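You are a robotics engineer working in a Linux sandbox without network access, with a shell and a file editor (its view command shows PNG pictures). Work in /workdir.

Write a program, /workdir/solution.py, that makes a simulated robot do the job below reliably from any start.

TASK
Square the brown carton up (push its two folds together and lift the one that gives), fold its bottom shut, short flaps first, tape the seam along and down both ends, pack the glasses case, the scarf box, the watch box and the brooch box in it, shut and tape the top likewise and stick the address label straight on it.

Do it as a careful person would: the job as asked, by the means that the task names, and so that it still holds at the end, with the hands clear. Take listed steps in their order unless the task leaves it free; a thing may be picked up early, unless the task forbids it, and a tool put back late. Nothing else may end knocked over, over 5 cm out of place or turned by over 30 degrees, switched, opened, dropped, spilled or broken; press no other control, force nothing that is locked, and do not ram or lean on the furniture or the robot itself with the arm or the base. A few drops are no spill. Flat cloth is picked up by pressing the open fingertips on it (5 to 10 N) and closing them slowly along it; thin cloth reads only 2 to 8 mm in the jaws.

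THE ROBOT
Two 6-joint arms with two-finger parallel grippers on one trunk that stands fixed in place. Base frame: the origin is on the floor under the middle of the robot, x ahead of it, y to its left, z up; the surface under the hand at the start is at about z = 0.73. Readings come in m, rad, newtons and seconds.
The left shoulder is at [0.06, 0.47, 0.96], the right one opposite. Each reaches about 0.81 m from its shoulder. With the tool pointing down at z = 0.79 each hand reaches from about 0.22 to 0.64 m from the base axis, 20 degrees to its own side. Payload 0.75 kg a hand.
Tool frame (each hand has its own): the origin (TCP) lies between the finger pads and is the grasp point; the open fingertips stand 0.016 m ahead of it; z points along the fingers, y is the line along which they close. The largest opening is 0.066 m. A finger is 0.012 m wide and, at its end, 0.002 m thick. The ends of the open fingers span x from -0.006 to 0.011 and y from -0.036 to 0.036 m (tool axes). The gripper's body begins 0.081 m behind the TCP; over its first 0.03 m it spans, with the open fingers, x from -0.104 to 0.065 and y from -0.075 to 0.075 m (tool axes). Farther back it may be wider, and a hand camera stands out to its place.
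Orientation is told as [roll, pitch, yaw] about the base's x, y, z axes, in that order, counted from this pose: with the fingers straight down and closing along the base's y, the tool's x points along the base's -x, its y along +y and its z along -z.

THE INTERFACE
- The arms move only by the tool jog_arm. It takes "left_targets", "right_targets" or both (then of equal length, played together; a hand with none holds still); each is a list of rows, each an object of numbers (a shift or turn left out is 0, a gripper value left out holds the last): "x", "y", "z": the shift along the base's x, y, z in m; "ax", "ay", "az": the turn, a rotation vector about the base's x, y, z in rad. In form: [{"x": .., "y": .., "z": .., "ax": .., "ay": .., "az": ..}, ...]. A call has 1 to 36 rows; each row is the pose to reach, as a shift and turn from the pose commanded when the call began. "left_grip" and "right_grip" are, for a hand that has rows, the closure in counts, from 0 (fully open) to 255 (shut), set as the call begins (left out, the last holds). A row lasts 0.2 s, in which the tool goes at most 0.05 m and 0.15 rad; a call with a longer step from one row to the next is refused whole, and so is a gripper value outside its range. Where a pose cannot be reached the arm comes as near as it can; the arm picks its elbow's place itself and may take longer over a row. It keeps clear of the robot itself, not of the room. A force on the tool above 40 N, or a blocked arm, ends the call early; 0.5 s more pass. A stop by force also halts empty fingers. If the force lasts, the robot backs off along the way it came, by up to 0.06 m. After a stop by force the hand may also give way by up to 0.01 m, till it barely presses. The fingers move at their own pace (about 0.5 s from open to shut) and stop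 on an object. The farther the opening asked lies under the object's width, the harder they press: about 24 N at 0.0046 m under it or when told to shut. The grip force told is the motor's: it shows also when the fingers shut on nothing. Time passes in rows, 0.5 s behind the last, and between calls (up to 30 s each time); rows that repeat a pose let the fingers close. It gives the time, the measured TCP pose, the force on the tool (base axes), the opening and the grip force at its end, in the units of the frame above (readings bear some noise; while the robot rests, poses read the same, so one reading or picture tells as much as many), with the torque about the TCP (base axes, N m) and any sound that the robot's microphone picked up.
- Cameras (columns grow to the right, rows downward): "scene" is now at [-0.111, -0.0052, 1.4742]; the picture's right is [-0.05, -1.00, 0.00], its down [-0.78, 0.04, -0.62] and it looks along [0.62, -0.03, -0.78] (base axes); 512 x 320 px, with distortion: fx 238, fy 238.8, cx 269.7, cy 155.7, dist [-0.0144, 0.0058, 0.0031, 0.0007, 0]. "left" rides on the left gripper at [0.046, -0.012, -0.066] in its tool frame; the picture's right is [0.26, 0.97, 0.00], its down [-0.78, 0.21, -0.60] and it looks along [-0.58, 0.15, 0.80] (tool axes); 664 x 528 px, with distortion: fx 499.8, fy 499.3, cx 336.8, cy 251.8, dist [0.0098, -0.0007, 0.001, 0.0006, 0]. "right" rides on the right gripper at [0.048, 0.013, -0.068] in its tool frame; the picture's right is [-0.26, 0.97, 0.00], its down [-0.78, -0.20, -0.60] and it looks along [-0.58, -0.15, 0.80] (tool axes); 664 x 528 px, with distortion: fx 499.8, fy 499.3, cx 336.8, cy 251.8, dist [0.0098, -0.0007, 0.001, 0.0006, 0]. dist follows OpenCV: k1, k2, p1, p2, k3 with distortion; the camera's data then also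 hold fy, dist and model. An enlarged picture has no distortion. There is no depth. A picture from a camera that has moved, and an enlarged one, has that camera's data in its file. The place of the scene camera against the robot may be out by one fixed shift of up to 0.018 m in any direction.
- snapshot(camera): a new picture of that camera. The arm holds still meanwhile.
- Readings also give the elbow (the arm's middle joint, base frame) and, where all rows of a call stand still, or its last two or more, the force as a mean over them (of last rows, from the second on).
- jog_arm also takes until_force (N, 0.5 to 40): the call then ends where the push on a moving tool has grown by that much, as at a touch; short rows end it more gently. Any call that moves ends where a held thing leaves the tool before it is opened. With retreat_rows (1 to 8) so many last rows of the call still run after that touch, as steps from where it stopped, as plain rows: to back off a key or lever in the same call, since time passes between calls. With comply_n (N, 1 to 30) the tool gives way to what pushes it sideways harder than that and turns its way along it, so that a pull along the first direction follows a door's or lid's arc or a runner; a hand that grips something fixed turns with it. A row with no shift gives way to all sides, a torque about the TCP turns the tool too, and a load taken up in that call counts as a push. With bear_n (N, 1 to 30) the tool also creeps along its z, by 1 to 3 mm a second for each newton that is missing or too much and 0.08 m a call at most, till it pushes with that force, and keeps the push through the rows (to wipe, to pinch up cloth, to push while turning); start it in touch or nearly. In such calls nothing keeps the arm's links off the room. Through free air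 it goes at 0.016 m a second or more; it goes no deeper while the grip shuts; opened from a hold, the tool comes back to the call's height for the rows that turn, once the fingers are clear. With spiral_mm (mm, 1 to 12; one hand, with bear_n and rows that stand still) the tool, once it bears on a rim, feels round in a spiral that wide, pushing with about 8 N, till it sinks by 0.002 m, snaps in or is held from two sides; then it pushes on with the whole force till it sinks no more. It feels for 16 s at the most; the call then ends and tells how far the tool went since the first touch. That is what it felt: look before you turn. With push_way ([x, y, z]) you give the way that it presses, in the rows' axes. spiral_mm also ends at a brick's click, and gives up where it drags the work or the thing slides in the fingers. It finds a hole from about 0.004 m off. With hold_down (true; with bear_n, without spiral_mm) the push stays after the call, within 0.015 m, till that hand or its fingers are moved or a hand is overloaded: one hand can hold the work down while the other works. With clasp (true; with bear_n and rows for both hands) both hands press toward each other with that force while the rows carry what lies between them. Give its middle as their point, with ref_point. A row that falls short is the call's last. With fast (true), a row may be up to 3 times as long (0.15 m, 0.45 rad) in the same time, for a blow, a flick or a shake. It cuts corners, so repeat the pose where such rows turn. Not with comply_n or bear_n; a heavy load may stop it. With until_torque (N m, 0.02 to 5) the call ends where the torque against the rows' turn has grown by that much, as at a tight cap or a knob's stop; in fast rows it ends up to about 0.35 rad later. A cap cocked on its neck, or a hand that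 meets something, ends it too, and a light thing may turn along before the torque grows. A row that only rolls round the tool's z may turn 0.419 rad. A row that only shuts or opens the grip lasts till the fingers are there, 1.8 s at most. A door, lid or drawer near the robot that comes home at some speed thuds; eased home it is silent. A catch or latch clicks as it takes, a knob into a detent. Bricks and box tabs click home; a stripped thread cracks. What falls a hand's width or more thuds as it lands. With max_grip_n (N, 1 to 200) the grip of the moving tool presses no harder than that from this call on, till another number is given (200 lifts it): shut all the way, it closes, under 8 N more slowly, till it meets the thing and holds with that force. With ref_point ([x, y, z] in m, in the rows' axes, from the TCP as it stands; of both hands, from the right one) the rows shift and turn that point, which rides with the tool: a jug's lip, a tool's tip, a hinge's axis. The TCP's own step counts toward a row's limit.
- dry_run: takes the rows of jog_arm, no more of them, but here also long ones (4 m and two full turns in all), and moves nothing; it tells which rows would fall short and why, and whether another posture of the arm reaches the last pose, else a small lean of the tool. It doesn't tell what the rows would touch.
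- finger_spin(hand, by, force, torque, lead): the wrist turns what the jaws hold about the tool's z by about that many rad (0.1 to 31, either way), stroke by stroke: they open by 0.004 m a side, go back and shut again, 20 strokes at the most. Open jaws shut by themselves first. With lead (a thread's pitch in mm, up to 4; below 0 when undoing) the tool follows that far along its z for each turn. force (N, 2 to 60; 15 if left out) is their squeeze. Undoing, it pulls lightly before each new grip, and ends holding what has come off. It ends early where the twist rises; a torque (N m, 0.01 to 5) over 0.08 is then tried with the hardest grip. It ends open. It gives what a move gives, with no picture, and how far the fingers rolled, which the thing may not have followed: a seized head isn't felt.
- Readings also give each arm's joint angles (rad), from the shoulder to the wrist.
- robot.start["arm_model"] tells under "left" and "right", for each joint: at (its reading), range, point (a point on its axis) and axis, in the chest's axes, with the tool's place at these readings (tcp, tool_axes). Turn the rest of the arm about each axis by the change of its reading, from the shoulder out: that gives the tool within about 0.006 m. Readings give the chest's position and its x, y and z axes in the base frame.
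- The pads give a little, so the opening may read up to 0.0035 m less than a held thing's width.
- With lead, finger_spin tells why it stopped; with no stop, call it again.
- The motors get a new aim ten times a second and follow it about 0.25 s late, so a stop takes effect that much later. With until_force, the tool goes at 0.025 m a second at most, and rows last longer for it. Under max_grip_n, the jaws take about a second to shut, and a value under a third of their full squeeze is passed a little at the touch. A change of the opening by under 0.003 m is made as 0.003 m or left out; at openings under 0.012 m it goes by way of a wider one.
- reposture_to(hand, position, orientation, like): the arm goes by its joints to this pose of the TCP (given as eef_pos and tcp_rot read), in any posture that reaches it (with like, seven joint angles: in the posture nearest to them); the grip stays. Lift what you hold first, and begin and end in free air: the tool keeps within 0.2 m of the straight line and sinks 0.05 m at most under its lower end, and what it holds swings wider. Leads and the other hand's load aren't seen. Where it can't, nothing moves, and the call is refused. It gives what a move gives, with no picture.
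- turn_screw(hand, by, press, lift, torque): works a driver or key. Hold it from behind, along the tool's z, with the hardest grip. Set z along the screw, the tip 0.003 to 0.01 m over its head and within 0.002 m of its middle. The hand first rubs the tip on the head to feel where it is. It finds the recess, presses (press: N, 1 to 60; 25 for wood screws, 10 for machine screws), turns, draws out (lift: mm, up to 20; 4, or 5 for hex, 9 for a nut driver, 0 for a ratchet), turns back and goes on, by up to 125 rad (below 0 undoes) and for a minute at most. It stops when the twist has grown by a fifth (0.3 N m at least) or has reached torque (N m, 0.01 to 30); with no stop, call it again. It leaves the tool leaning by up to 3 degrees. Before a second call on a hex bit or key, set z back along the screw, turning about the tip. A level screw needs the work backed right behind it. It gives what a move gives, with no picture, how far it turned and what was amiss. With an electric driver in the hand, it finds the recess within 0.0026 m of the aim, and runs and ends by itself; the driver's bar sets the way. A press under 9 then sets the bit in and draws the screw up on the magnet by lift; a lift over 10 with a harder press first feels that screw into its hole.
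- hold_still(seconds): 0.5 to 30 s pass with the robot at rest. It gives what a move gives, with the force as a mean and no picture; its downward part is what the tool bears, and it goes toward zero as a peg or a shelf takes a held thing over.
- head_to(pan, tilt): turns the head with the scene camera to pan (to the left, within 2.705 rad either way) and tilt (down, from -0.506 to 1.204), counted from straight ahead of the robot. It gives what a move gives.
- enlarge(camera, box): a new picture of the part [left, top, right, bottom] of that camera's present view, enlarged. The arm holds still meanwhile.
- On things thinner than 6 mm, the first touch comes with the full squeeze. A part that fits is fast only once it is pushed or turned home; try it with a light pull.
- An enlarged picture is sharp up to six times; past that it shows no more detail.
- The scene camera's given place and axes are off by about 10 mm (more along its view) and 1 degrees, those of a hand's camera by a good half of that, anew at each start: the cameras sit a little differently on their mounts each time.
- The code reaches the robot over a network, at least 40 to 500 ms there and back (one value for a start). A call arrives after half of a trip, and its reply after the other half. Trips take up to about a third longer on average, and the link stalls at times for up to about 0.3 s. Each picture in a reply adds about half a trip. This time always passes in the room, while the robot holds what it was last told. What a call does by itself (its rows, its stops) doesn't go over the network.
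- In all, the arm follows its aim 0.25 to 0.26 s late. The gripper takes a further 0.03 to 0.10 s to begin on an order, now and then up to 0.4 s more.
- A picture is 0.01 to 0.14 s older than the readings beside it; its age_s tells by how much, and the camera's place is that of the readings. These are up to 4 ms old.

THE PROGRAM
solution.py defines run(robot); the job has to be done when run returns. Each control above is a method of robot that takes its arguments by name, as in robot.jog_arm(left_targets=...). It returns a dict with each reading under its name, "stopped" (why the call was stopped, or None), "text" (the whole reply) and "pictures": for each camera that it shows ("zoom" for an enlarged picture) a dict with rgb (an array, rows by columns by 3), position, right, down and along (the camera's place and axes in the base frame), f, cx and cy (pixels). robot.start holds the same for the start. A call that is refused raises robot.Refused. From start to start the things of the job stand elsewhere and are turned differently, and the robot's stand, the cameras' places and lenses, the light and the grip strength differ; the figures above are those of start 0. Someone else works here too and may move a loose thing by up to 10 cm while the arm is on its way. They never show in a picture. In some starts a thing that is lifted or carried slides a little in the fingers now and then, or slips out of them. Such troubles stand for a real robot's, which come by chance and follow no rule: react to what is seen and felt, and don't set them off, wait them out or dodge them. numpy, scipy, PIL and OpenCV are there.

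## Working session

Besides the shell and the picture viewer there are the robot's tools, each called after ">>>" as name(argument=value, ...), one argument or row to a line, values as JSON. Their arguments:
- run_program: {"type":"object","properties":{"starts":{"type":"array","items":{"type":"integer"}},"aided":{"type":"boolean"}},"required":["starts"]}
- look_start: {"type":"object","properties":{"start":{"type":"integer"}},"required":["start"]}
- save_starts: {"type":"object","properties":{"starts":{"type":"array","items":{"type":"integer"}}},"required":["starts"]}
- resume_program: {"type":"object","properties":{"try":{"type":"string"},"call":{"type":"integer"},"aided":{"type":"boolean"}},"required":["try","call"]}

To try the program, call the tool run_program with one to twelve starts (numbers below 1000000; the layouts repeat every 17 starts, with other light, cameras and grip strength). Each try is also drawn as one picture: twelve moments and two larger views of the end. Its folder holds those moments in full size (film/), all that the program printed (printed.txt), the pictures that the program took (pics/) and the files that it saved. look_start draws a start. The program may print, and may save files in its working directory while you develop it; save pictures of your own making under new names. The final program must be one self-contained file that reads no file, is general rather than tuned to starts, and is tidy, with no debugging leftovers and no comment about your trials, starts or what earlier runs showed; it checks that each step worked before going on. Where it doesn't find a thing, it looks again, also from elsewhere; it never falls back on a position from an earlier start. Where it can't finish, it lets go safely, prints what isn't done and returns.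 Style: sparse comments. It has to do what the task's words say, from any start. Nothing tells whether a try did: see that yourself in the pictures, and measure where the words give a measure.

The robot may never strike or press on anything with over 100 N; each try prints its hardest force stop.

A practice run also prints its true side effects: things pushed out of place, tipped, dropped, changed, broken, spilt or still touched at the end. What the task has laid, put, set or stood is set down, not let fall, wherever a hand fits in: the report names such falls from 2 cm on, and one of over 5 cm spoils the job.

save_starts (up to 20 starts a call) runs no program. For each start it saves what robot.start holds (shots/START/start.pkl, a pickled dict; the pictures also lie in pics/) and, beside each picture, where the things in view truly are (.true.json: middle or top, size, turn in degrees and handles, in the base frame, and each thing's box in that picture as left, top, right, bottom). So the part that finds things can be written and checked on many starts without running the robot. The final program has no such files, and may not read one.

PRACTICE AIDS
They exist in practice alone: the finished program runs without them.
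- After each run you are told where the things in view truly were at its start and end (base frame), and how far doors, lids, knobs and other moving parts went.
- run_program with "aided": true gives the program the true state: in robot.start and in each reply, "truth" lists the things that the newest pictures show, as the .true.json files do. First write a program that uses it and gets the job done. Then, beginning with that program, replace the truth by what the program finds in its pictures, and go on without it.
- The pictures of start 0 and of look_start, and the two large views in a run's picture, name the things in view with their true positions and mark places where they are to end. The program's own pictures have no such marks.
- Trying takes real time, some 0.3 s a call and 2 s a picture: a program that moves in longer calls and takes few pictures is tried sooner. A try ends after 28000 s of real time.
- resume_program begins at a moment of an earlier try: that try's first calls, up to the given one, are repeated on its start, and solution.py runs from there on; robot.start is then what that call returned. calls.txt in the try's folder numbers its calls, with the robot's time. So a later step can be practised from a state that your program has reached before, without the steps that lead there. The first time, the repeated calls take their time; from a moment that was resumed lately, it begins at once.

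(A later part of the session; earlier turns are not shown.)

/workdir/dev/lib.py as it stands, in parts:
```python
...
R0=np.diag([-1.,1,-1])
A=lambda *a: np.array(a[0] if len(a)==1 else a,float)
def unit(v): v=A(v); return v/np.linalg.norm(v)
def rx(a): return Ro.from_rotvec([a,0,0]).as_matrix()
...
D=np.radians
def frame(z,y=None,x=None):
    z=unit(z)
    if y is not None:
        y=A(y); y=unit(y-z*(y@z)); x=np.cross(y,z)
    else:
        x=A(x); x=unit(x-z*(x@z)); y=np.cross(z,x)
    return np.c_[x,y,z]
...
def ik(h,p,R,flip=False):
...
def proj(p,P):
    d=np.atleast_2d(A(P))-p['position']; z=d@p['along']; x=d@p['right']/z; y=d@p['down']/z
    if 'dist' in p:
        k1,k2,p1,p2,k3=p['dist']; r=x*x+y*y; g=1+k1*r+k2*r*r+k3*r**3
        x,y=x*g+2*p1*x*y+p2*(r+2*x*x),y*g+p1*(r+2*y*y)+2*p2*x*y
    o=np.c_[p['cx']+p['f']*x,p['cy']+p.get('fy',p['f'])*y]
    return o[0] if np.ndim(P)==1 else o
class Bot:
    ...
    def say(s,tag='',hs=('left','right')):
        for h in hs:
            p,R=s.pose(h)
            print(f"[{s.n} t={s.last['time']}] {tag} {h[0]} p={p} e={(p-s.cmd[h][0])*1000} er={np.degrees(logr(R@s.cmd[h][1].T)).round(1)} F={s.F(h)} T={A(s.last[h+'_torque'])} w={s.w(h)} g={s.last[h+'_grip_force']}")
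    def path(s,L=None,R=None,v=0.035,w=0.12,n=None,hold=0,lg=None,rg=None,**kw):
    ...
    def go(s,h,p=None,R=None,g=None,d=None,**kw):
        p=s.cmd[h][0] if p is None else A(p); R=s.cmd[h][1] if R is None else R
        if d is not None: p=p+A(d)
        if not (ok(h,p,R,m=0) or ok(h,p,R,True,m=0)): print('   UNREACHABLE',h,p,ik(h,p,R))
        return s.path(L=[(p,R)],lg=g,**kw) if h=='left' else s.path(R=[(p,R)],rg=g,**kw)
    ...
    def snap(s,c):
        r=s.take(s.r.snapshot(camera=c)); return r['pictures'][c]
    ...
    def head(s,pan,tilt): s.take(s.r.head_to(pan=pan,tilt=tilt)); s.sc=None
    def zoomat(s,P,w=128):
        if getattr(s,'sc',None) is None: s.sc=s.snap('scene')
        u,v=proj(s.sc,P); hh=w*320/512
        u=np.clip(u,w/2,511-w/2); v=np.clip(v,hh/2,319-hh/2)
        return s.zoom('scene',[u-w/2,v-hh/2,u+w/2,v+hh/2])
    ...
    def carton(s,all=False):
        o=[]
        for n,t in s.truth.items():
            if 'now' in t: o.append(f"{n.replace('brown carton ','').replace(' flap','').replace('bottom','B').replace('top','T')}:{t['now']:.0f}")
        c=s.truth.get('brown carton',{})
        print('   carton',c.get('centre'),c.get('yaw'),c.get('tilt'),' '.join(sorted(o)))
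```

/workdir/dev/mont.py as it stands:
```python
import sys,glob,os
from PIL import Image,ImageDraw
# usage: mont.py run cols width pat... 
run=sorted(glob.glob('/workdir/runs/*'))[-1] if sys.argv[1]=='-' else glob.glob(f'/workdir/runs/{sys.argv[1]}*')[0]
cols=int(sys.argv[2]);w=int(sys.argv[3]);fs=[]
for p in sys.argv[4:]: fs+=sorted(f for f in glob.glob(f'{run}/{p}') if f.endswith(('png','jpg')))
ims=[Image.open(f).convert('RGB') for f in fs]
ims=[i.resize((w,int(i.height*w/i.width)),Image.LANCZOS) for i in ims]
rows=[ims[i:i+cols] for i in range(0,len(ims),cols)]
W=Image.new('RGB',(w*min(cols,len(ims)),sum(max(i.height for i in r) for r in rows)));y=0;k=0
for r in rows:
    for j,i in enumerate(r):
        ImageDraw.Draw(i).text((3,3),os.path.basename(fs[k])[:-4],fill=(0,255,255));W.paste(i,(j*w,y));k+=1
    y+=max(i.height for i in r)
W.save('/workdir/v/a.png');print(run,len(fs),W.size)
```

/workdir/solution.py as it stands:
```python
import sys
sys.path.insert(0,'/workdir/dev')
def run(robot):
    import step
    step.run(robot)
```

View /workdir/v/a.png

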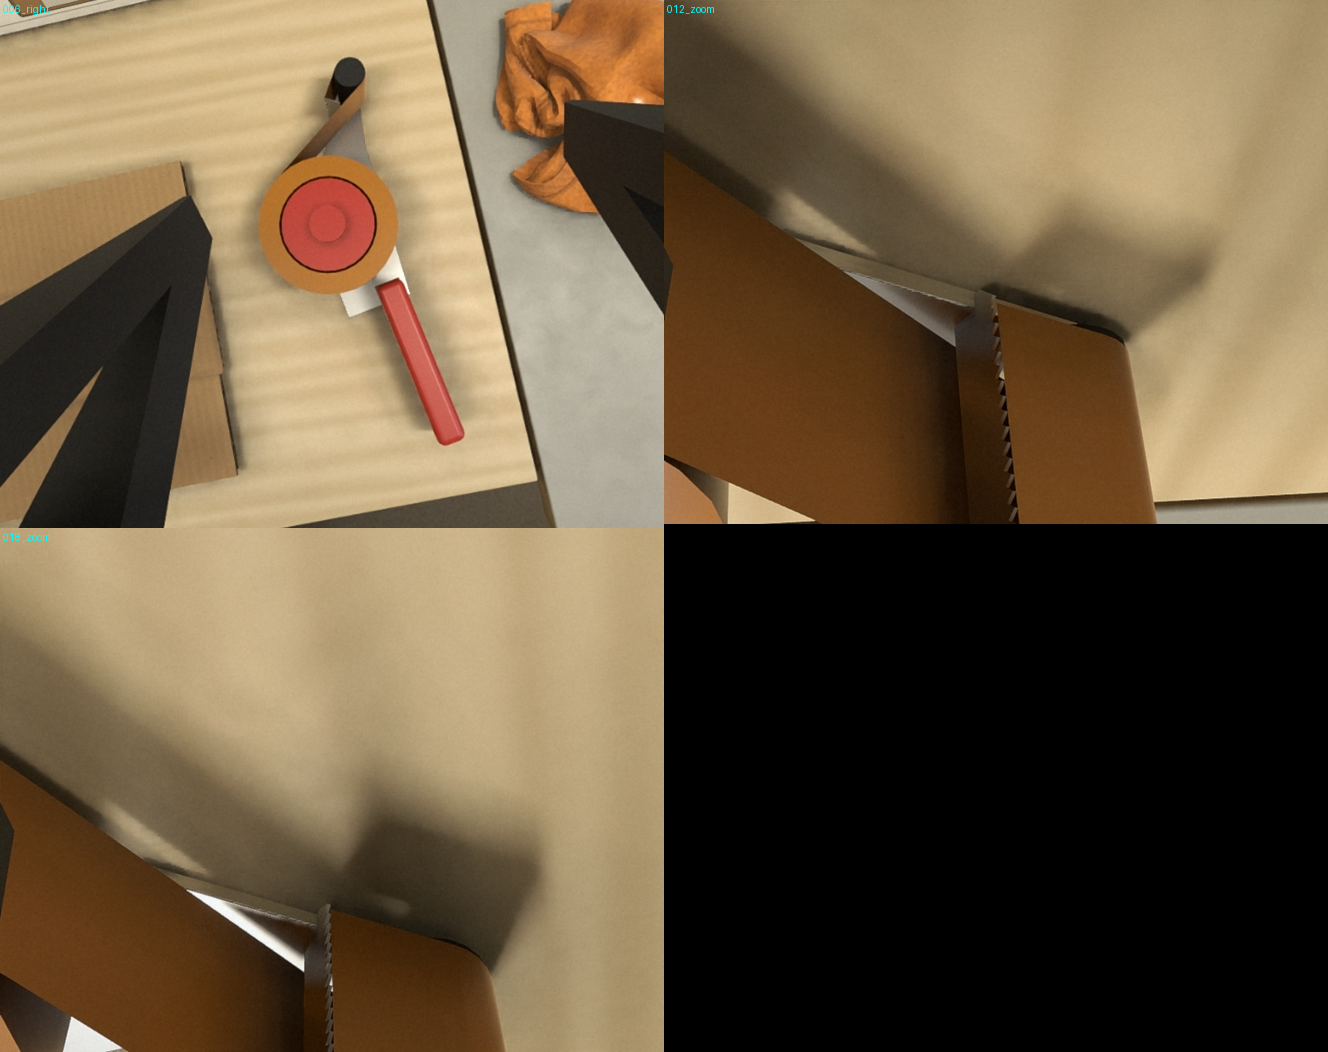

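```bash
cd /workdir; cat >> dev/lib.py <<'E'
def loadpic(f):
    import json; from PIL import Image
    p={k:(A(v) if isinstance(v,list) else v) for k,v in json.load(open(f[:-4]+'.json')).items()}
    p['rgb']=np.array(Image.open(f).convert('RGB')); return p
def ortho(p,x0,x1,y0,y1,z,s):
    import cv2
    X,Y=np.meshgrid(np.arange(x1,x0,-s),np.arange(y1,y0,-s),indexing='ij')
    uv=proj(p,np.c_[X.ravel(),Y.ravel(),np.full(X.size,z)]).reshape(*X.shape,2).astype(np.float32)
    return cv2.remap(p['rgb'],uv[...,0],uv[...,1],cv2.INTER_CUBIC)
E
cd dev; python3 -c "
from lib import *
import cv2
o=[]
for f,z in [('005_start1/pics/006_right',0.787),('004_start1/pics/011_right',0.785),('004_start1/pics/011_right',0.733)]:
    p=loadpic('/workdir/runs/'+f+'.png')
    im=ortho(p,0.28,0.64,-0.66,-0.47,z,0.0004).copy()
    for x in np.arange(0.28,0.64,0.02):
        r=int((0.64-x)/0.0004); cv2.line(im,(0,r),(im.shape[1],r),(0,255,255),1); cv2.putText(im,'%.2f'%x,(0,r),0,0.4,(0,0,255))
    for y in np.arange(-0.66,-0.47,0.02):
        c=int((-0.47-y)/0.0004); cv2.line(im,(c,0),(c,im.shape[0]),(0,255,255),1); cv2.putText(im,'%.2f'%y,(c-20,12),0,0.4,(0,0,255))
    o.append(im)
cv2.imwrite('/workdir/v/a.png',np.hstack(o)[...,::-1])
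"
```

```text
(no output)
```

View /workdir/v/a.png

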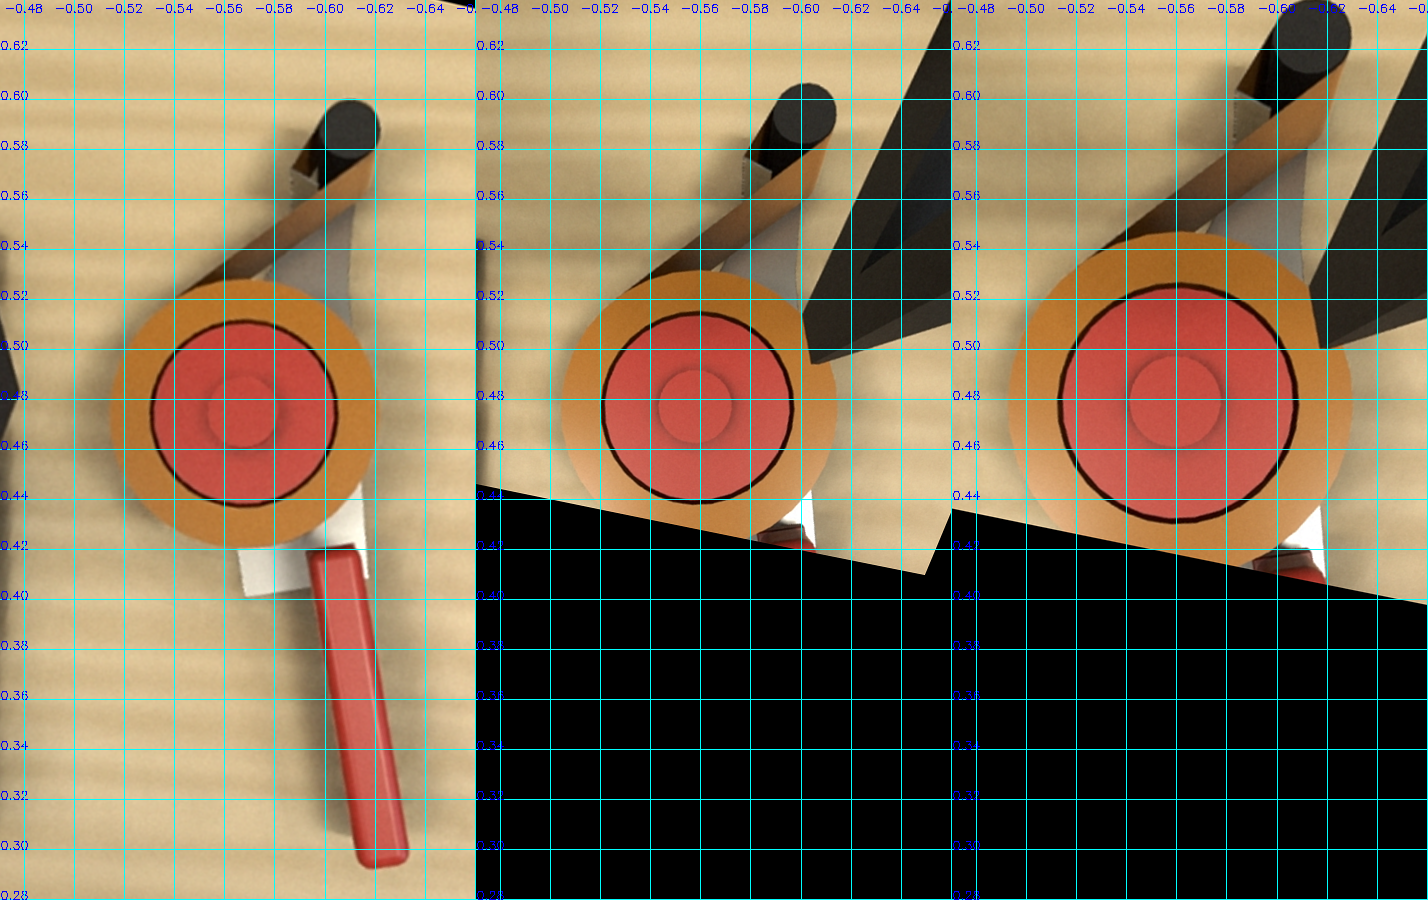

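```bash
cd /workdir; cat > dev/step.py <<'E'
from lib import *
def run(robot):
    b=Bot(robot)
    b.head(0,0.75)
    b.path(L=[((0.3,0.25,1.1),R0)],R=[((0.33,-0.2,1.05),R0)])
    a=unit(A(0.33,-0.05,1.1)-A(-0.11,0,1.47))
    z=A(0,1,0); z=unit(z-a*(z@a))
    for x,g in [(-a,0),(-a,255),(np.cross(a,z),255)]:
        R=frame(z,x=x); p=A(0.33,0.03,1.1)
        print(ik('right',p,R),ik('right',p,R,True))
        b.go('right',p,R,g=g); b.say('',['right'])
        b.sc=None
        b.zoomat(p-0.08*z,w=150)
        b.snap('right')
E

```

```text
(no output)
```

>>> run_program(
  starts=[1],
)

```text
start 1: the program ran to its end; ended at 17 s after 14 calls; force stops 0; side effects: none; picture: runs/006_start1/film.png
truly, at the start (base frame, m): brown carton middle [0.437, -0.145, 0.732], turned -90.0 degrees; glasses case middle [0.403, 0.105, 0.748], turned -89.0 degrees; brown carton inside top [0.392, -0.145, 0.818], turned -90.0 degrees; scarf box middle [0.487, 0.105, 0.745], turned -92.0 degrees; watch box middle [0.303, 0.233, 0.75], turned -132.0 degrees; brooch box middle [0.282, 0.145, 0.744], turned -100.0 degrees; address label middle [0.6, 0.115, 0.805], turned -90.0 degrees; brown carton back bottom flap middle [0.343, -0.315, 0.742], turned to 0.0 degrees (shut 90.0, open 0.0); brown carton back wall middle [0.437, -0.315, 0.742], turned to 178.0 degrees (shut 90.0, open 0.0); brown carton front bottom flap middle [0.343, -0.145, 0.732], turned to 0.0 degrees (shut 90.0, open 0.0); brown carton left bottom flap middle [0.347, -0.11, 0.739], turned to 0.0 degrees (shut 90.0, open 0.0); brown carton left wall middle [0.437, -0.11, 0.739], turned to 2.0 degrees (shut 90.0, open 0.0); brown carton back top flap middle [0.531, -0.315, 0.742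], turned to 0.0 degrees (shut 90.0, open 0.0); brown carton front top flap middle [0.531, -0.145, 0.732], turned to 0.0 degrees (shut 90.0, open 0.0); brown carton left top flap middle [0.527, -0.11, 0.739], turned to 0.0 degrees (shut 90.0, open 0.0); red tape gun middle [0.451, -0.566, 0.759], turned 10.0 degrees
truly, at the end (base frame, m): brown carton middle [0.437, -0.145, 0.732], turned -90.0 degrees; glasses case middle [0.403, 0.105, 0.748], turned -89.0 degrees; brown carton inside top [0.392, -0.145, 0.818], turned -90.0 degrees; scarf box middle [0.487, 0.105, 0.745], turned -92.0 degrees; watch box middle [0.303, 0.233, 0.75], turned -132.0 degrees; brooch box middle [0.282, 0.145, 0.744], turned -100.0 degrees; address label middle [0.6, 0.115, 0.805], turned -90.0 degrees; brown carton left bottom flap middle [0.347, -0.11, 0.739], turned to 0.0 degrees (shut 90.0, open 0.0); brown carton left wall middle [0.437, -0.11, 0.739], turned to 2.0 degrees (shut 90.0, open 0.0); brown carton front bottom flap middle [0.343, -0.145, 0.732], turned to 0.0 degrees (shut 90.0, open 0.0); phone bridge middle [0.517, 0.295, 0.747], turned -90.0 degrees; battery pack middle [0.342, 0.49, 0.753], turned -86.0 degrees; light bar middle [0.517, 0.359, 0.752], turned 0.0 degrees; brown carton left top flap middle [0.527, -0.11, 0.739], turned to 0.0 degrees (shut 90.0, open 0.0); light bar middle [0.517, 0.411, 0.752], turned 0.0 degrees; brown carton front top flap middle [0.531, -0.145, 0.732], turned to 0.0 degrees (shut 90.0, open 0.0)
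truly, parts that move: brown carton back bottom flap turns from 90 (shut) to 0 (open) degrees: 0 at the start, 0 to 0 on the way, 0 at the end; brown carton back wall turns from 90 (shut) to 0 (open) degrees: 178 at the start, 178 to 178 on the way, 178 at the end; brown carton front bottom flap turns from 90 (shut) to 0 (open) degrees: 0 at the start, 0 to 0 on the way, 0 at the end; brown carton left bottom flap turns from 90 (shut) to 0 (open) degrees: 0 at the start, 0 to 0 on the way, 0 at the end; brown carton left wall turns from 90 (shut) to 0 (open) degrees: 2 at the start, 2 to 2 on the way, 2 at the end; brown carton back top flap turns from 90 (shut) to 0 (open) degrees: 0 at the start, 0 to 0 on the way, 0 at the end; brown carton front top flap turns from 90 (shut) to 0 (open) degrees: 0 at the start, 0 to 0 on the way, 0 at the end; brown carton left top flap turns from 90 (shut) to 0 (open) degrees: 0 at the start, 0 to 0 on the way, 0 at the end
[0.8642 0.2226 1.7902 2.0262 0.7262 0.0759] [ 0.8642  0.2226  1.7902 -1.1154 -0.7262 -3.0657]
[3 t=7.1]  r p=[0.3305 0.0321 1.1037] e=[0.5 2.1 3.7] er=[-0.8 -0.3 -0.8] F=[-0.5  0.4  1.4] T=[-0.02 -0.06  0.05] w=0.066 g=0.0
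[0.8642 0.2226 1.7902 2.0262 0.7262 0.0759] [ 0.8642  0.2226  1.7902 -1.1154 -0.7262 -3.0657]
[7 t=10.2]  r p=[0.3312 0.0323 1.1016] e=[1.2 2.3 1.6] er=[-0.7  0.3 -1.1] F=[-0.6 -1.   1.7] T=[0.06 0.03 0.1 ] w=0.0 g=25.6
[0.8642 0.2226 1.7902 2.0262 0.7262 1.6467] [ 0.8642  0.2226  1.7902 -1.1154 -0.7262 -1.4949]
[11 t=15.5]  r p=[0.3298 0.0303 1.0968] e=[-0.2  0.3 -3.2] er=[-2.3  0.5  0.1] F=[-1.7 -2.2 -0.6] T=[ 0.03 -0.03  0.02] w=0.0 g=24.9
```

```bash
cd /workdir; ls runs/006*/pics | grep right.png; python3 dev/mont.py - 2 768  'pics/*zoom*' 'pics/01[0-1]_right*'
```

```text
000_right.png
007_right.png
011_right.png
015_right.png
/workdir/runs/006_start1 4 (1536, 1090)
```

View /workdir/v/a.png

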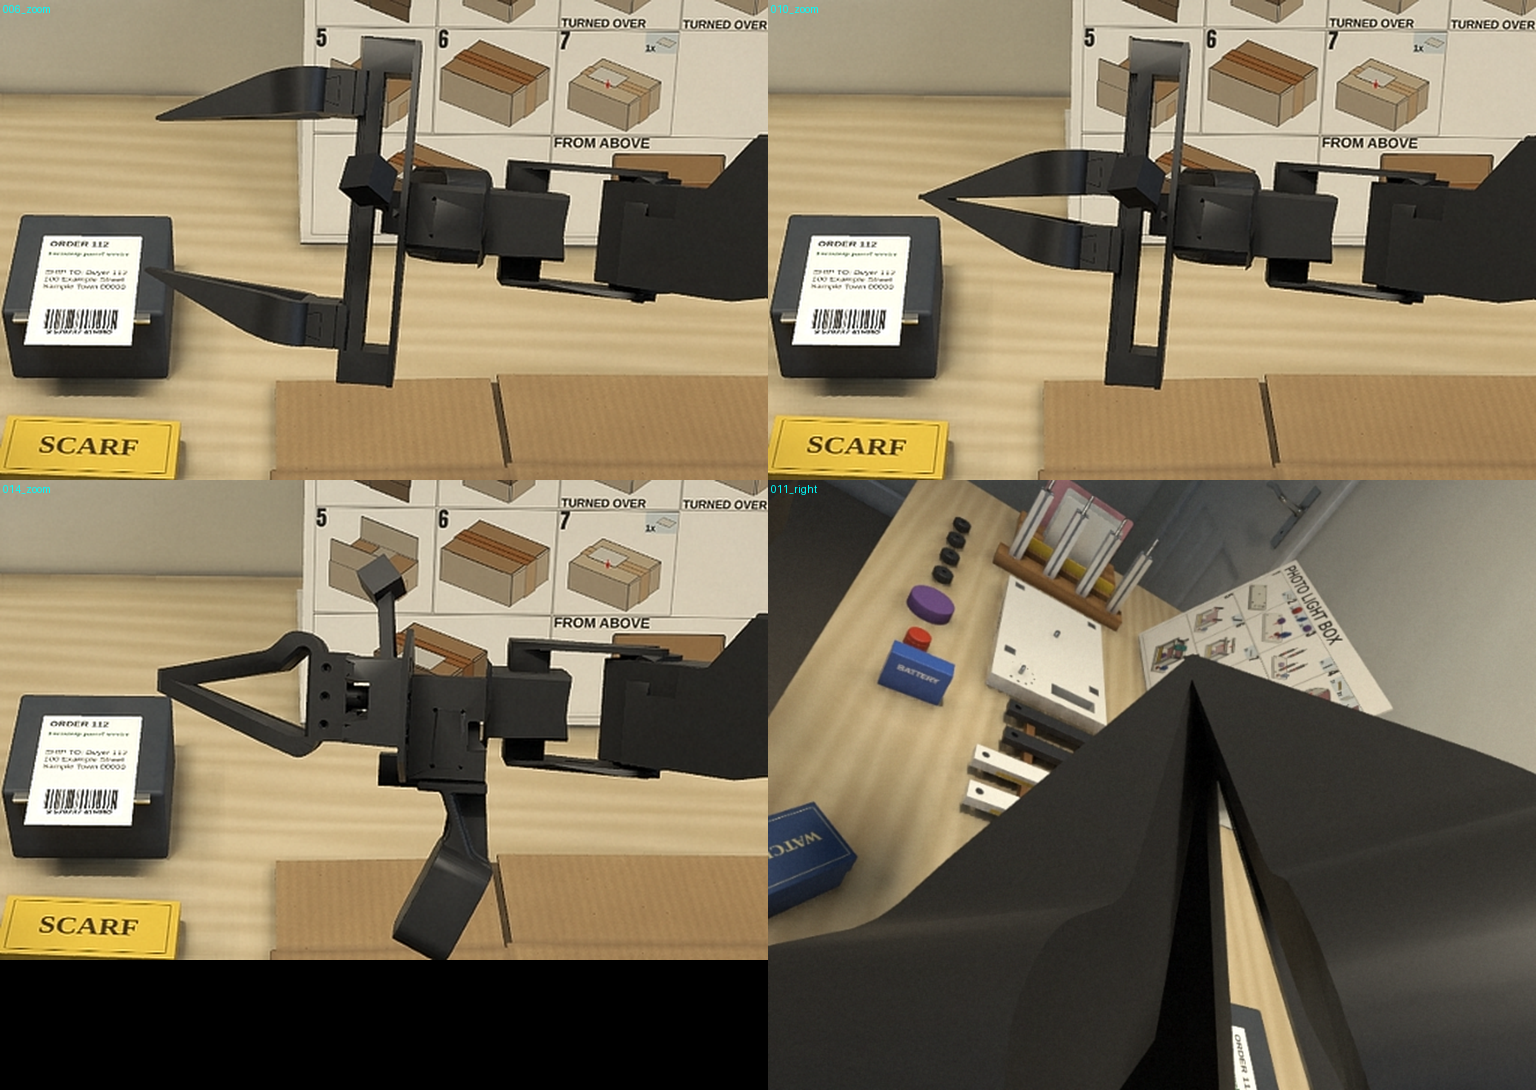

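```bash
cd /workdir
cat > dev/step.py <<'E'
from lib import *
def tilt(a): return rx(a)@R0
def run(robot):
    b=Bot(robot)
    b.head(-0.25,0.9)
    x=0.437
    # left: closed fingers, closing along x so that the broad side is not needed
    RL=rx(D(-20))@R0; RR=rx(D(15))@R0
    def tip(P,R): return A(P)-0.016*R[:,2]
    b.path(L=[(tip((x,-0.005,0.83),RL),RL)],R=[(tip((x,-0.46,0.83),RR),RR)],lg=255,rg=255)
    b.say('above')
    b.go('left',d=(0,0,-0.07)); b.go('left',d=(0,0,-0.05),until_force=6); b.say('touch',['left'])
    b.go('right',d=(0,0,-0.07)); b.go('right',d=(0,0,-0.05),until_force=6); b.say('touch',['right'])
    b.zoomat((x,-0.23,0.76),220); b.carton()
    b.go('left',d=(0,-0.025,0.002)); b.say('push',['left'])
    b.go('right',d=(0,0.03,0.002)); b.say('push')
    b.zoomat((x,-0.23,0.76),220); b.carton()
    for k in range(4):
        b.go('right',d=(0,0.006,0.012)); b.say('lift')
        b.zoomat((x,-0.23,0.76),220); b.carton()
E

```

```text
(no output)
```

>>> run_program(
  starts=[1],
  aided=true,
)

```text
start 1: the program ran to its end; ended at 22 s after 19 calls; force stops 0; side effects: carton left is still touched; carton right is still touched; picture: runs/007_start1/film.png
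truly, at the start (base frame, m): brown carton middle [0.437, -0.145, 0.732], turned -90.0 degrees; glasses case middle [0.403, 0.105, 0.748], turned -89.0 degrees; brown carton inside top [0.392, -0.145, 0.818], turned -90.0 degrees; scarf box middle [0.487, 0.105, 0.745], turned -92.0 degrees; watch box middle [0.303, 0.233, 0.75], turned -132.0 degrees; brooch box middle [0.282, 0.145, 0.744], turned -100.0 degrees; address label middle [0.6, 0.115, 0.805], turned -90.0 degrees; brown carton back bottom flap middle [0.343, -0.315, 0.742], turned to 0.0 degrees (shut 90.0, open 0.0); brown carton back wall middle [0.437, -0.315, 0.742], turned to 178.0 degrees (shut 90.0, open 0.0); brown carton front bottom flap middle [0.343, -0.145, 0.732], turned to 0.0 degrees (shut 90.0, open 0.0); brown carton left bottom flap middle [0.347, -0.11, 0.739], turned to 0.0 degrees (shut 90.0, open 0.0); brown carton left wall middle [0.437, -0.11, 0.739], turned to 2.0 degrees (shut 90.0, open 0.0); brown carton back top flap middle [0.531, -0.315, 0.742], turned to 0.0 degrees (shut 90.0, open 0.0); brown carton front top flap middle [0.531, -0.145, 0.732], turned to 0.0 degrees (shut 90.0, open 0.0); brown carton left top flap middle [0.527, -0.11, 0.739], turned to 0.0 degrees (shut 90.0, open 0.0); red tape gun middle [0.451, -0.566, 0.759], turned 10.0 degrees
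truly, at the end (base frame, m): brown carton middle [0.44, -0.143, 0.745], turned -90.0 degrees; glasses case middle [0.403, 0.105, 0.748], turned -89.0 degrees; brown carton inside top [0.395, -0.133, 0.832], turned -90.0 degrees; scarf box middle [0.487, 0.105, 0.745], turned -92.0 degrees; watch box middle [0.303, 0.233, 0.75], turned -132.0 degrees; brooch box middle [0.282, 0.145, 0.744], turned -100.0 degrees; address label middle [0.6, 0.115, 0.805], turned -90.0 degrees; brown carton left wall middle [0.44, -0.108, 0.748], turned to 2.0 degrees (shut 90.0, open 0.0); brown carton right wall middle [0.439, -0.347, 0.772], turned to 2.0 degrees (shut 90.0, open 0.0); brown carton left bottom flap middle [0.35, -0.107, 0.748], turned to 0.0 degrees (shut 90.0, open 0.0); brown carton back wall middle [0.439, -0.311, 0.775], turned to 178.0 degrees (shut 90.0, open 0.0); brown carton right bottom flap middle [0.349, -0.346, 0.772], turned to -0.0 degrees (shut 90.0, open 0.0); brown carton left top flap middle [0.53, -0.108, 0.748], turned to 0.0 degrees (shut 90.0, open 0.0); red tape gun middle [0.452, -0.568, 0.759], turned 9.0 degrees; brown carton front bottom flap middle [0.346, -0.143, 0.745], turned to 0.0 degrees (shut 90.0, open 0.0); brown carton back bottom flap middle [0.346, -0.311, 0.775], turned to 0.0 degrees (shut 90.0, open 0.0)
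truly, parts that move: brown carton back bottom flap turns from 90 (shut) to 0 (open) degrees: 0 at the start, 0 to 0 on the way, 0 at the end; brown carton back wall turns from 90 (shut) to 0 (open) degrees: 178 at the start, 178 to 178 on the way, 178 at the end; brown carton front bottom flap turns from 90 (shut) to 0 (open) degrees: 0 at the start, 0 to 0 on the way, 0 at the end; brown carton left bottom flap turns from 90 (shut) to 0 (open) degrees: 0 at the start, 0 to 0 on the way, 0 at the end; brown carton left wall turns from 90 (shut) to 0 (open) degrees: 2 at the start, 2 to 2 on the way, 2 at the end; brown carton back top flap turns from 90 (shut) to 0 (open) degrees: 0 at the start, 0 to 0 on the way, 0 at the end; brown carton front top flap turns from 90 (shut) to 0 (open) degrees: 0 at the start, 0 to 0 on the way, 0 at the end; brown carton left top flap turns from 90 (shut) to 0 (open) degrees: 0 at the start, 0 to 0 on the way, 0 at the end
ine, as far along as the tool got
[6 t=11.9] touch r p=[ 0.4334 -0.4637  0.7426] e=[0. 0. 0.] er=[0. 0. 0.] F=[ 2.1  0.6 -0.1] T=[ 0.   -0.13 -0.08] w=0.0 g=25.7
   carton [0.437, -0.145, 0.732] -90.0 0 back B:0 back T:0 back wall:178 front B:0 front T:0 left B:0 left T:0 left wall:2 right B:-0
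[9 t=14.1] push l p=[ 0.4331 -0.0205  0.7534] e=[0.3 0.9 3.3] er=[-0.2 -0.3 -0.2] F=[-5.7  6.   2.7] T=[-0.07 -0.07  0.06] w=0.0 g=25.8
[10 t=15.2] push l p=[ 0.4343 -0.0208  0.7539] e=[1.5 0.6 3.8] er=[-0.2 -0.5 -0.1] F=[-5.2  7.6  2.5] T=[-0.07 -0.04  0.03] w=0.0 g=25.5
[10 t=15.2] push r p=[ 0.4336 -0.4402  0.7423] e=[ 0.2 -6.5 -2.3] er=[-0.3  0.4 -0.1] F=[ 2.9 -3.2 -0.9] T=[-0.01  0.05  0.1 ] w=0.0 g=25.9
   carton [0.437, -0.147, 0.732] -90.0 0 back B:0 back T:0 back wall:178 front B:0 front T:0 left B:0 left T:0 left wall:2 right B:-0
[12 t=16.7] lift l p=[ 0.4354 -0.0198  0.7539] e=[2.6 1.6 3.8] er=[-0.1 -0.5 -0. ] F=[-5.5  7.8  3.7] T=[-0.07 -0.08  0.03] w=0.0 g=25.8
[12 t=16.7] lift r p=[ 0.4351 -0.439   0.7531] e=[  1.7 -11.3  -3.5] er=[-0.4  0.  -1. ] F=[ 3.1 -4.5 -4. ] T=[-0.05 -0.16 -0.03] w=0.0 g=25.8
   carton [0.438, -0.146, 0.735] -90.0 2 back B:0 back T:0 back wall:178 front B:0 front T:0 left B:0 left T:0 left wall:2 right B:-0
[14 t=18.3] lift l p=[ 0.4367 -0.0184  0.7538] e=[3.9 3.  3.7] er=[ 0.1 -0.5  0.1] F=[-4.4  7.3  5.2] T=[-0.03 -0.07  0.02] w=0.0 g=25.9
[14 t=18.3] lift r p=[ 0.435  -0.437   0.7652] e=[  1.6 -15.3  -3.4] er=[-0.5 -0.  -1.3] F=[ 4.2 -6.5 -3. ] T=[-0.06 -0.13 -0.02] w=0.0 g=26.2
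   carton [0.439, -0.145, 0.738] -90.0 3 back B:0 back T:0 back wall:178 front B:0 front T:0 left B:0 left T:0 left wall:2 right B:-0
[16 t=19.9] lift l p=[ 0.4376 -0.0178  0.754 ] e=[4.8 3.6 3.9] er=[ 0.  -0.3  0.1] F=[-4.7  7.3  5.3] T=[-0.04 -0.04  0.  ] w=0.0 g=24.9
[16 t=19.9] lift r p=[ 0.4353 -0.4356  0.7766] e=[  1.9 -19.9  -4. ] er=[-0.7 -0.  -1.8] F=[ 2.1 -8.5 -3. ] T=[-0.03 -0.18  0.  ] w=0.0 g=25.9
   carton [0.44, -0.144, 0.742] -90.0 5 back B:0 back T:0 back wall:178 front B:0 front T:0 left B:0 left T:0 left wall:2 right B:-0
[18 t=21.5] lift l p=[ 0.4381 -0.0173  0.7539] e=[5.3 4.1 3.8] er=[ 0.1 -0.3  0.2] F=[-5.1  7.8  6.4] T=[-0.06 -0.03 -0.01] w=0.0 g=25.7
[18 t=21.5] lift r p=[ 0.4354 -0.434   0.7889] e=[  2.  -24.3  -3.7] er=[-0.9 -0.  -2.1] F=[  2.6 -10.1  -1.7] T=[-0.1  -0.15 -0.01] w=0.0 g=25.5
   carton [0.44, -0.143, 0.745] -90.0 7 back B:0 back T:0 back wall:178 front B:0 front T:0 left B:0 left T:0 left wall:2 right B:-0
```

```bash
cd /workdir; python3 dev/mont.py - 3 512  'pics/*zoom*'
```

```text
/workdir/runs/007_start1 6 (1536, 640)
```

View /workdir/v/a.png

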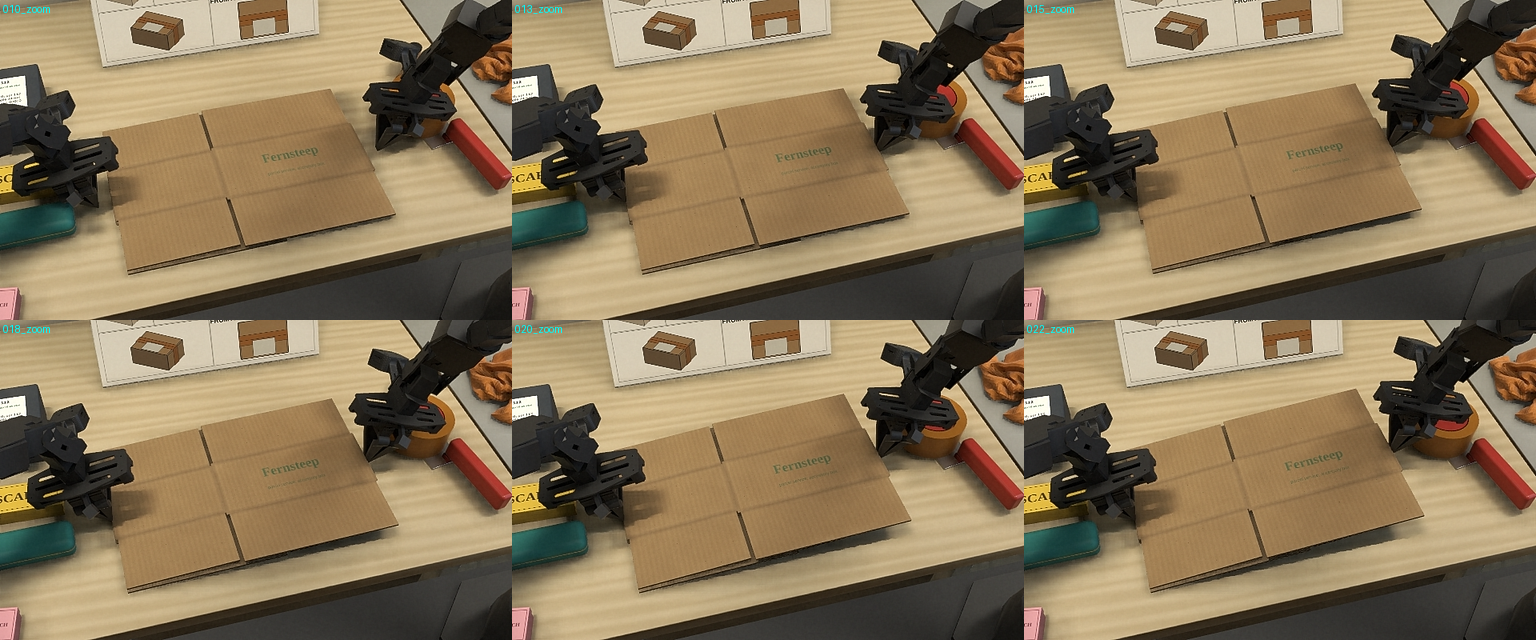

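```bash
cd /workdir; cat > dev/step.py <<'E'
from lib import *
def run(robot):
    b=Bot(robot)
    x=0.437
    b.snap('scene')
    for k in range(9):
        b.path(L=[(b.cmd['left'][0]+A(0,-0.004,0),b.cmd['left'][1])],R=[(b.cmd['right'][0]+A(0,0.009,0.002),b.cmd['right'][1])]); b.say('',['right'])
        b.zoomat((x,-0.23,0.76),220); b.carton()
E
sed -i 's/print(f"\[{s.n} t={s.last\[.time.\]}\] {tag} {h\[0\]} p={p} e=.*/print(f"[{s.n}] {tag} {h[0]} p={p.round(3)} e={((p-s.cmd[h][0])*1000).round()} er={np.degrees(logr(R@s.cmd[h][1].T)).round()} F={s.F(h).round()} w={s.w(h)}".replace(". "," ").replace(".]","]").replace("  "," "))/' dev/lib.py; grep -n "def say" -A4 dev/lib.py; head -12 runs/007_start1/printed.txt | cut -c1-400
```

```text
64:    def say(s,tag='',hs=('left','right')):
65-        for h in hs:
66-            p,R=s.pose(h)
67-            print(f"[{s.n}] {tag} {h[0]} p={p.round(3)} e={((p-s.cmd[h][0])*1000).round()} er={np.degrees(logr(R@s.cmd[h][1].T)).round()} F={s.F(h).round()} w={s.w(h)}".replace(". "," ").replace(".]","]").replace("  "," "))
68-    def path(s,L=None,R=None,v=0.035,w=0.12,n=None,hold=0,lg=None,rg=None,**kw):
[2 t=4.1] above l p=[0.4316 0.0079 0.843 ] e=[-5.4     7.4277 -2.0351] er=[0.5 0.4 0.4] F=[-4.9  4.5  1.9] T=[ 0.13  0.08 -0.06] w=0.0 g=25.7
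[2 t=4.1] above r p=[ 0.4319 -0.464   0.8472] e=[-5.1     0.1411  1.7452] er=[ 0.5  0.6 -0.5] F=[-4.7  1.1  1. ] T=[-0.03  0.07  0.02] w=0.0 g=25.9
   >> stopped in row 2 (left hand): the force on the tool changed by as much as was asked; the commanded pose now lies on the row's line, as far along as the tool got
   STOP stopped in row 2 (left hand): the force on the tool changed by as much as was asked; the commanded pose now lies on the row's line, as far along as the tool got
[4 t=7.9] touch l p=[0.4328 0.0036 0.7481] e=[0. 0. 0.] er=[0. 0. 0.] F=[-0.9  1.4  2.7] T=[-0.13 -0.05  0.04] w=0.0 g=25.9
   >> stopped in row 2 (right hand): the force on the tool changed by as much as was asked; the commanded pose now lies on the row's line, as far along as the tool got
   STOP stopped in row 2 (right hand): the force on the tool changed by as much as was asked; the commanded pose now lies on the row's line, as far along as the tool got
[6 t=11.9] touch r p=[ 0.4334 -0.4637  0.7426] e=[0. 0. 0.] er=[0. 0. 0.] F=[ 2.1  0.6 -0.1] T=[ 0.   -0.13 -0.08] w=0.0 g=25.7
   carton [0.437, -0.145, 0.732] -90.0 0 back B:0 back T:0 back wall:178 front B:0 front T:0 left B:0 left T:0 left wall:2 right B:-0
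[9 t=14.1] push l p=[ 0.4331 -0.0205  0.7534] e=[0.3 0.9 3.3] er=[-0.2 -0.3 -0.2] F=[-5.7  6.   2.7] T=[-0.07 -0.07  0.06] w=0.0 g=25.8
[10 t=15.2] push l p=[ 0.4343 -0.0208  0.7539] e=[1.5 0.6 3.8] er=[-0.2 -0.5 -0.1] F=[-5.2  7.6  2.5] T=[-0.07 -0.04  0.03] w=0.0 g=25.5
[10 t=15.2] push r p=[ 0.4336 -0.4402  0.7423] e=[ 0.2 -6.5 -2.3] er=[-0.3  0.4 -0.1] F=[ 2.9 -3.2 -0.9] T=[-0.01  0.05  0.1 ] w=0.0 g=25.9
```

>>> resume_program(
  try="runs/007_start1",
  call=13,
  aided=true,
)

```text
start 1: the program ran to its end; ended at 33 s after 20 calls; force stops 0; side effects: carton left is still touched; carton back is still touched; picture: runs/008_start1/film.png
truly, at the start (base frame, m): brown carton middle [0.437, -0.145, 0.732], turned -90.0 degrees; glasses case middle [0.403, 0.105, 0.748], turned -89.0 degrees; brown carton inside top [0.392, -0.145, 0.818], turned -90.0 degrees; scarf box middle [0.487, 0.105, 0.745], turned -92.0 degrees; watch box middle [0.303, 0.233, 0.75], turned -132.0 degrees; brooch box middle [0.282, 0.145, 0.744], turned -100.0 degrees; address label middle [0.6, 0.115, 0.805], turned -90.0 degrees; brown carton back bottom flap middle [0.343, -0.315, 0.742], turned to 0.0 degrees (shut 90.0, open 0.0); brown carton back wall middle [0.437, -0.315, 0.742], turned to 178.0 degrees (shut 90.0, open 0.0); brown carton front bottom flap middle [0.343, -0.145, 0.732], turned to 0.0 degrees (shut 90.0, open 0.0); brown carton left bottom flap middle [0.347, -0.11, 0.739], turned to 0.0 degrees (shut 90.0, open 0.0); brown carton left wall middle [0.437, -0.11, 0.739], turned to 2.0 degrees (shut 90.0, open 0.0); brown carton back top flap middle [0.531, -0.315, 0.742], turned to 0.0 degrees (shut 90.0, open 0.0); brown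 carton front top flap middle [0.531, -0.145, 0.732], turned to 0.0 degrees (shut 90.0, open 0.0); brown carton left top flap middle [0.527, -0.11, 0.739], turned to 0.0 degrees (shut 90.0, open 0.0); red tape gun middle [0.451, -0.566, 0.759], turned 10.0 degrees
truly, at the end (base frame, m): brown carton middle [0.449, -0.083, 0.738], turned -93.0 degrees; glasses case middle [0.403, 0.112, 0.748], turned -89.0 degrees; brown carton inside top [0.405, -0.076, 0.825], turned -93.0 degrees; scarf box middle [0.487, 0.105, 0.745], turned -92.0 degrees; watch box middle [0.303, 0.233, 0.75], turned -132.0 degrees; brooch box middle [0.282, 0.145, 0.744], turned -100.0 degrees; address label middle [0.6, 0.115, 0.805], turned -90.0 degrees; brown carton left wall middle [0.451, -0.048, 0.743], turned to 2.0 degrees (shut 90.0, open 0.0); brown carton left top flap middle [0.541, -0.052, 0.743], turned to 0.0 degrees (shut 90.0, open 0.0); brown carton right wall middle [0.439, -0.287, 0.752], turned to 2.0 degrees (shut 90.0, open 0.0); brown carton left bottom flap middle [0.361, -0.043, 0.743], turned to 0.0 degrees (shut 90.0, open 0.0); brown carton front top flap middle [0.543, -0.088, 0.738], turned to -0.0 degrees (shut 90.0, open 0.0); brown carton front bottom flap middle [0.355, -0.078, 0.738], turned to 0.0 degrees (shut 90.0, open 0.0); brown carton back wall middle [0.44, -0.252, 0.757], turned to 178.0 degrees (shut 90.0, open 0.0); brown carton right bottom flap middle [0.349, -0.283, 0.752], turned to -0.0 degrees (shut 90.0, open 0.0); brown carton back top flap middle [0.534, -0.257, 0.757], turned to 0.0 degrees (shut 90.0, open 0.0)
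truly, parts that move: brown carton back bottom flap turns from 90 (shut) to 0 (open) degrees: 0 at the start, 0 to 0 on the way, 0 at the end; brown carton back wall turns from 90 (shut) to 0 (open) degrees: 178 at the start, 178 to 178 on the way, 178 at the end; brown carton front bottom flap turns from 90 (shut) to 0 (open) degrees: 0 at the start, 0 to 0 on the way, 0 at the end; brown carton left bottom flap turns from 90 (shut) to 0 (open) degrees: 0 at the start, 0 to 0 on the way, 0 at the end; brown carton left wall turns from 90 (shut) to 0 (open) degrees: 2 at the start, 2 to 2 on the way, 2 at the end; brown carton back top flap turns from 90 (shut) to 0 (open) degrees: 0 at the start, 0 to 0 on the way, 0 at the end; brown carton front top flap turns from 90 (shut) to 0 (open) degrees: 0 at the start, 0 to 0 on the way, -0 at the end; brown carton left top flap turns from 90 (shut) to 0 (open) degrees: 0 at the start, 0 to 0 on the way, 0 at the end
[2] r p=[ 0.435 -0.435 0.755] e=[ 0 -6 -0] er=[-0 0 -0] F=[ 4 -7 -2] w=0.0
   carton [0.441, -0.137, 0.735] -91.0 2 back B:0 back T:0 back wall:178 front B:0 front T:0 left B:0 left T:0 left wall:2 right B:-0
[5] r p=[ 0.434 -0.423 0.756] e=[-1 -2 -1] er=[-0 0 0] F=[ 4 -5 -3] w=0.0
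   carton [0.441, -0.129, 0.736] -91.0 2 back B:0 back T:0 back wall:178 front B:0 front T:0 left B:0 left T:0 left wall:2 right B:-0
[7] r p=[ 0.433 -0.415 0.758] e=[-1 -4 -1] er=[-0 0 0] F=[ 4 -6 -3] w=0.0
   carton [0.442, -0.122, 0.736] -91.0 2 back B:0 back T:0 back wall:178 front B:0 front T:0 left B:0 left T:0 left wall:2 right B:-0
[9] r p=[ 0.433 -0.407 0.76 ] e=[-2 -4 -1] er=[-0 0 -0] F=[ 2 -7 -4] w=0.0
   carton [0.443, -0.115, 0.737] -91.0 2 back B:0 back T:0 back wall:178 front B:0 front T:0 left B:0 left T:0 left wall:2 right B:-0
[11] r p=[ 0.432 -0.401 0.761] e=[-3 -7 -2] er=[-0 1 -0] F=[ 3 -6 -5] w=0.0
   carton [0.444, -0.109, 0.737] -92.0 3 back B:0 back T:0 back wall:178 front B:0 front T:0 left B:0 left T:0 left wall:2 right B:-0
[13] r p=[ 0.432 -0.395 0.763] e=[ -3 -11 -3] er=[-0 1 -1] F=[ 2 -9 -4] w=0.0
   carton [0.445, -0.103, 0.738] -92.0 3 back B:0 back T:0 back wall:178 front B:0 front T:-0 left B:0 left T:0 left wall:2 right B:-0
[15] r p=[ 0.431 -0.39  0.763] e=[ -3 -15 -4] er=[-1 1 -1] F=[-0 -9 -4] w=0.0
   carton [0.446, -0.097, 0.738] -92.0 3 back B:0 back T:0 back wall:178 front B:0 front T:-0 left B:0 left T:0 left wall:2 right B:-0
[17] r p=[ 0.43 -0.381 0.764] e=[ -4 -15 -5] er=[-1 1 -1] F=[ -1 -10 -5] w=0.0
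   carton [0.448, -0.09, 0.738] -93.0 3 back B:0 back T:0 back wall:178 front B:0 front T:-0 left B:0 left T:0 left wall:2 right B:-0
[19] r p=[ 0.43 -0.375 0.765] e=[ -5 -18 -6] er=[-1 1 -1] F=[ -2 -12 -5] w=0.0
   carton [0.449, -0.083, 0.738] -93.0 3 back B:0 back T:0 back wall:178 front B:0 front T:-0 left B:0 left T:0 left wall:2 right B:-0
```

```bash
cd /workdir; python3 dev/mont.py - 3 512  'pics/*zoom*'
```

```text
/workdir/runs/008_start1 10 (1536, 1280)
```

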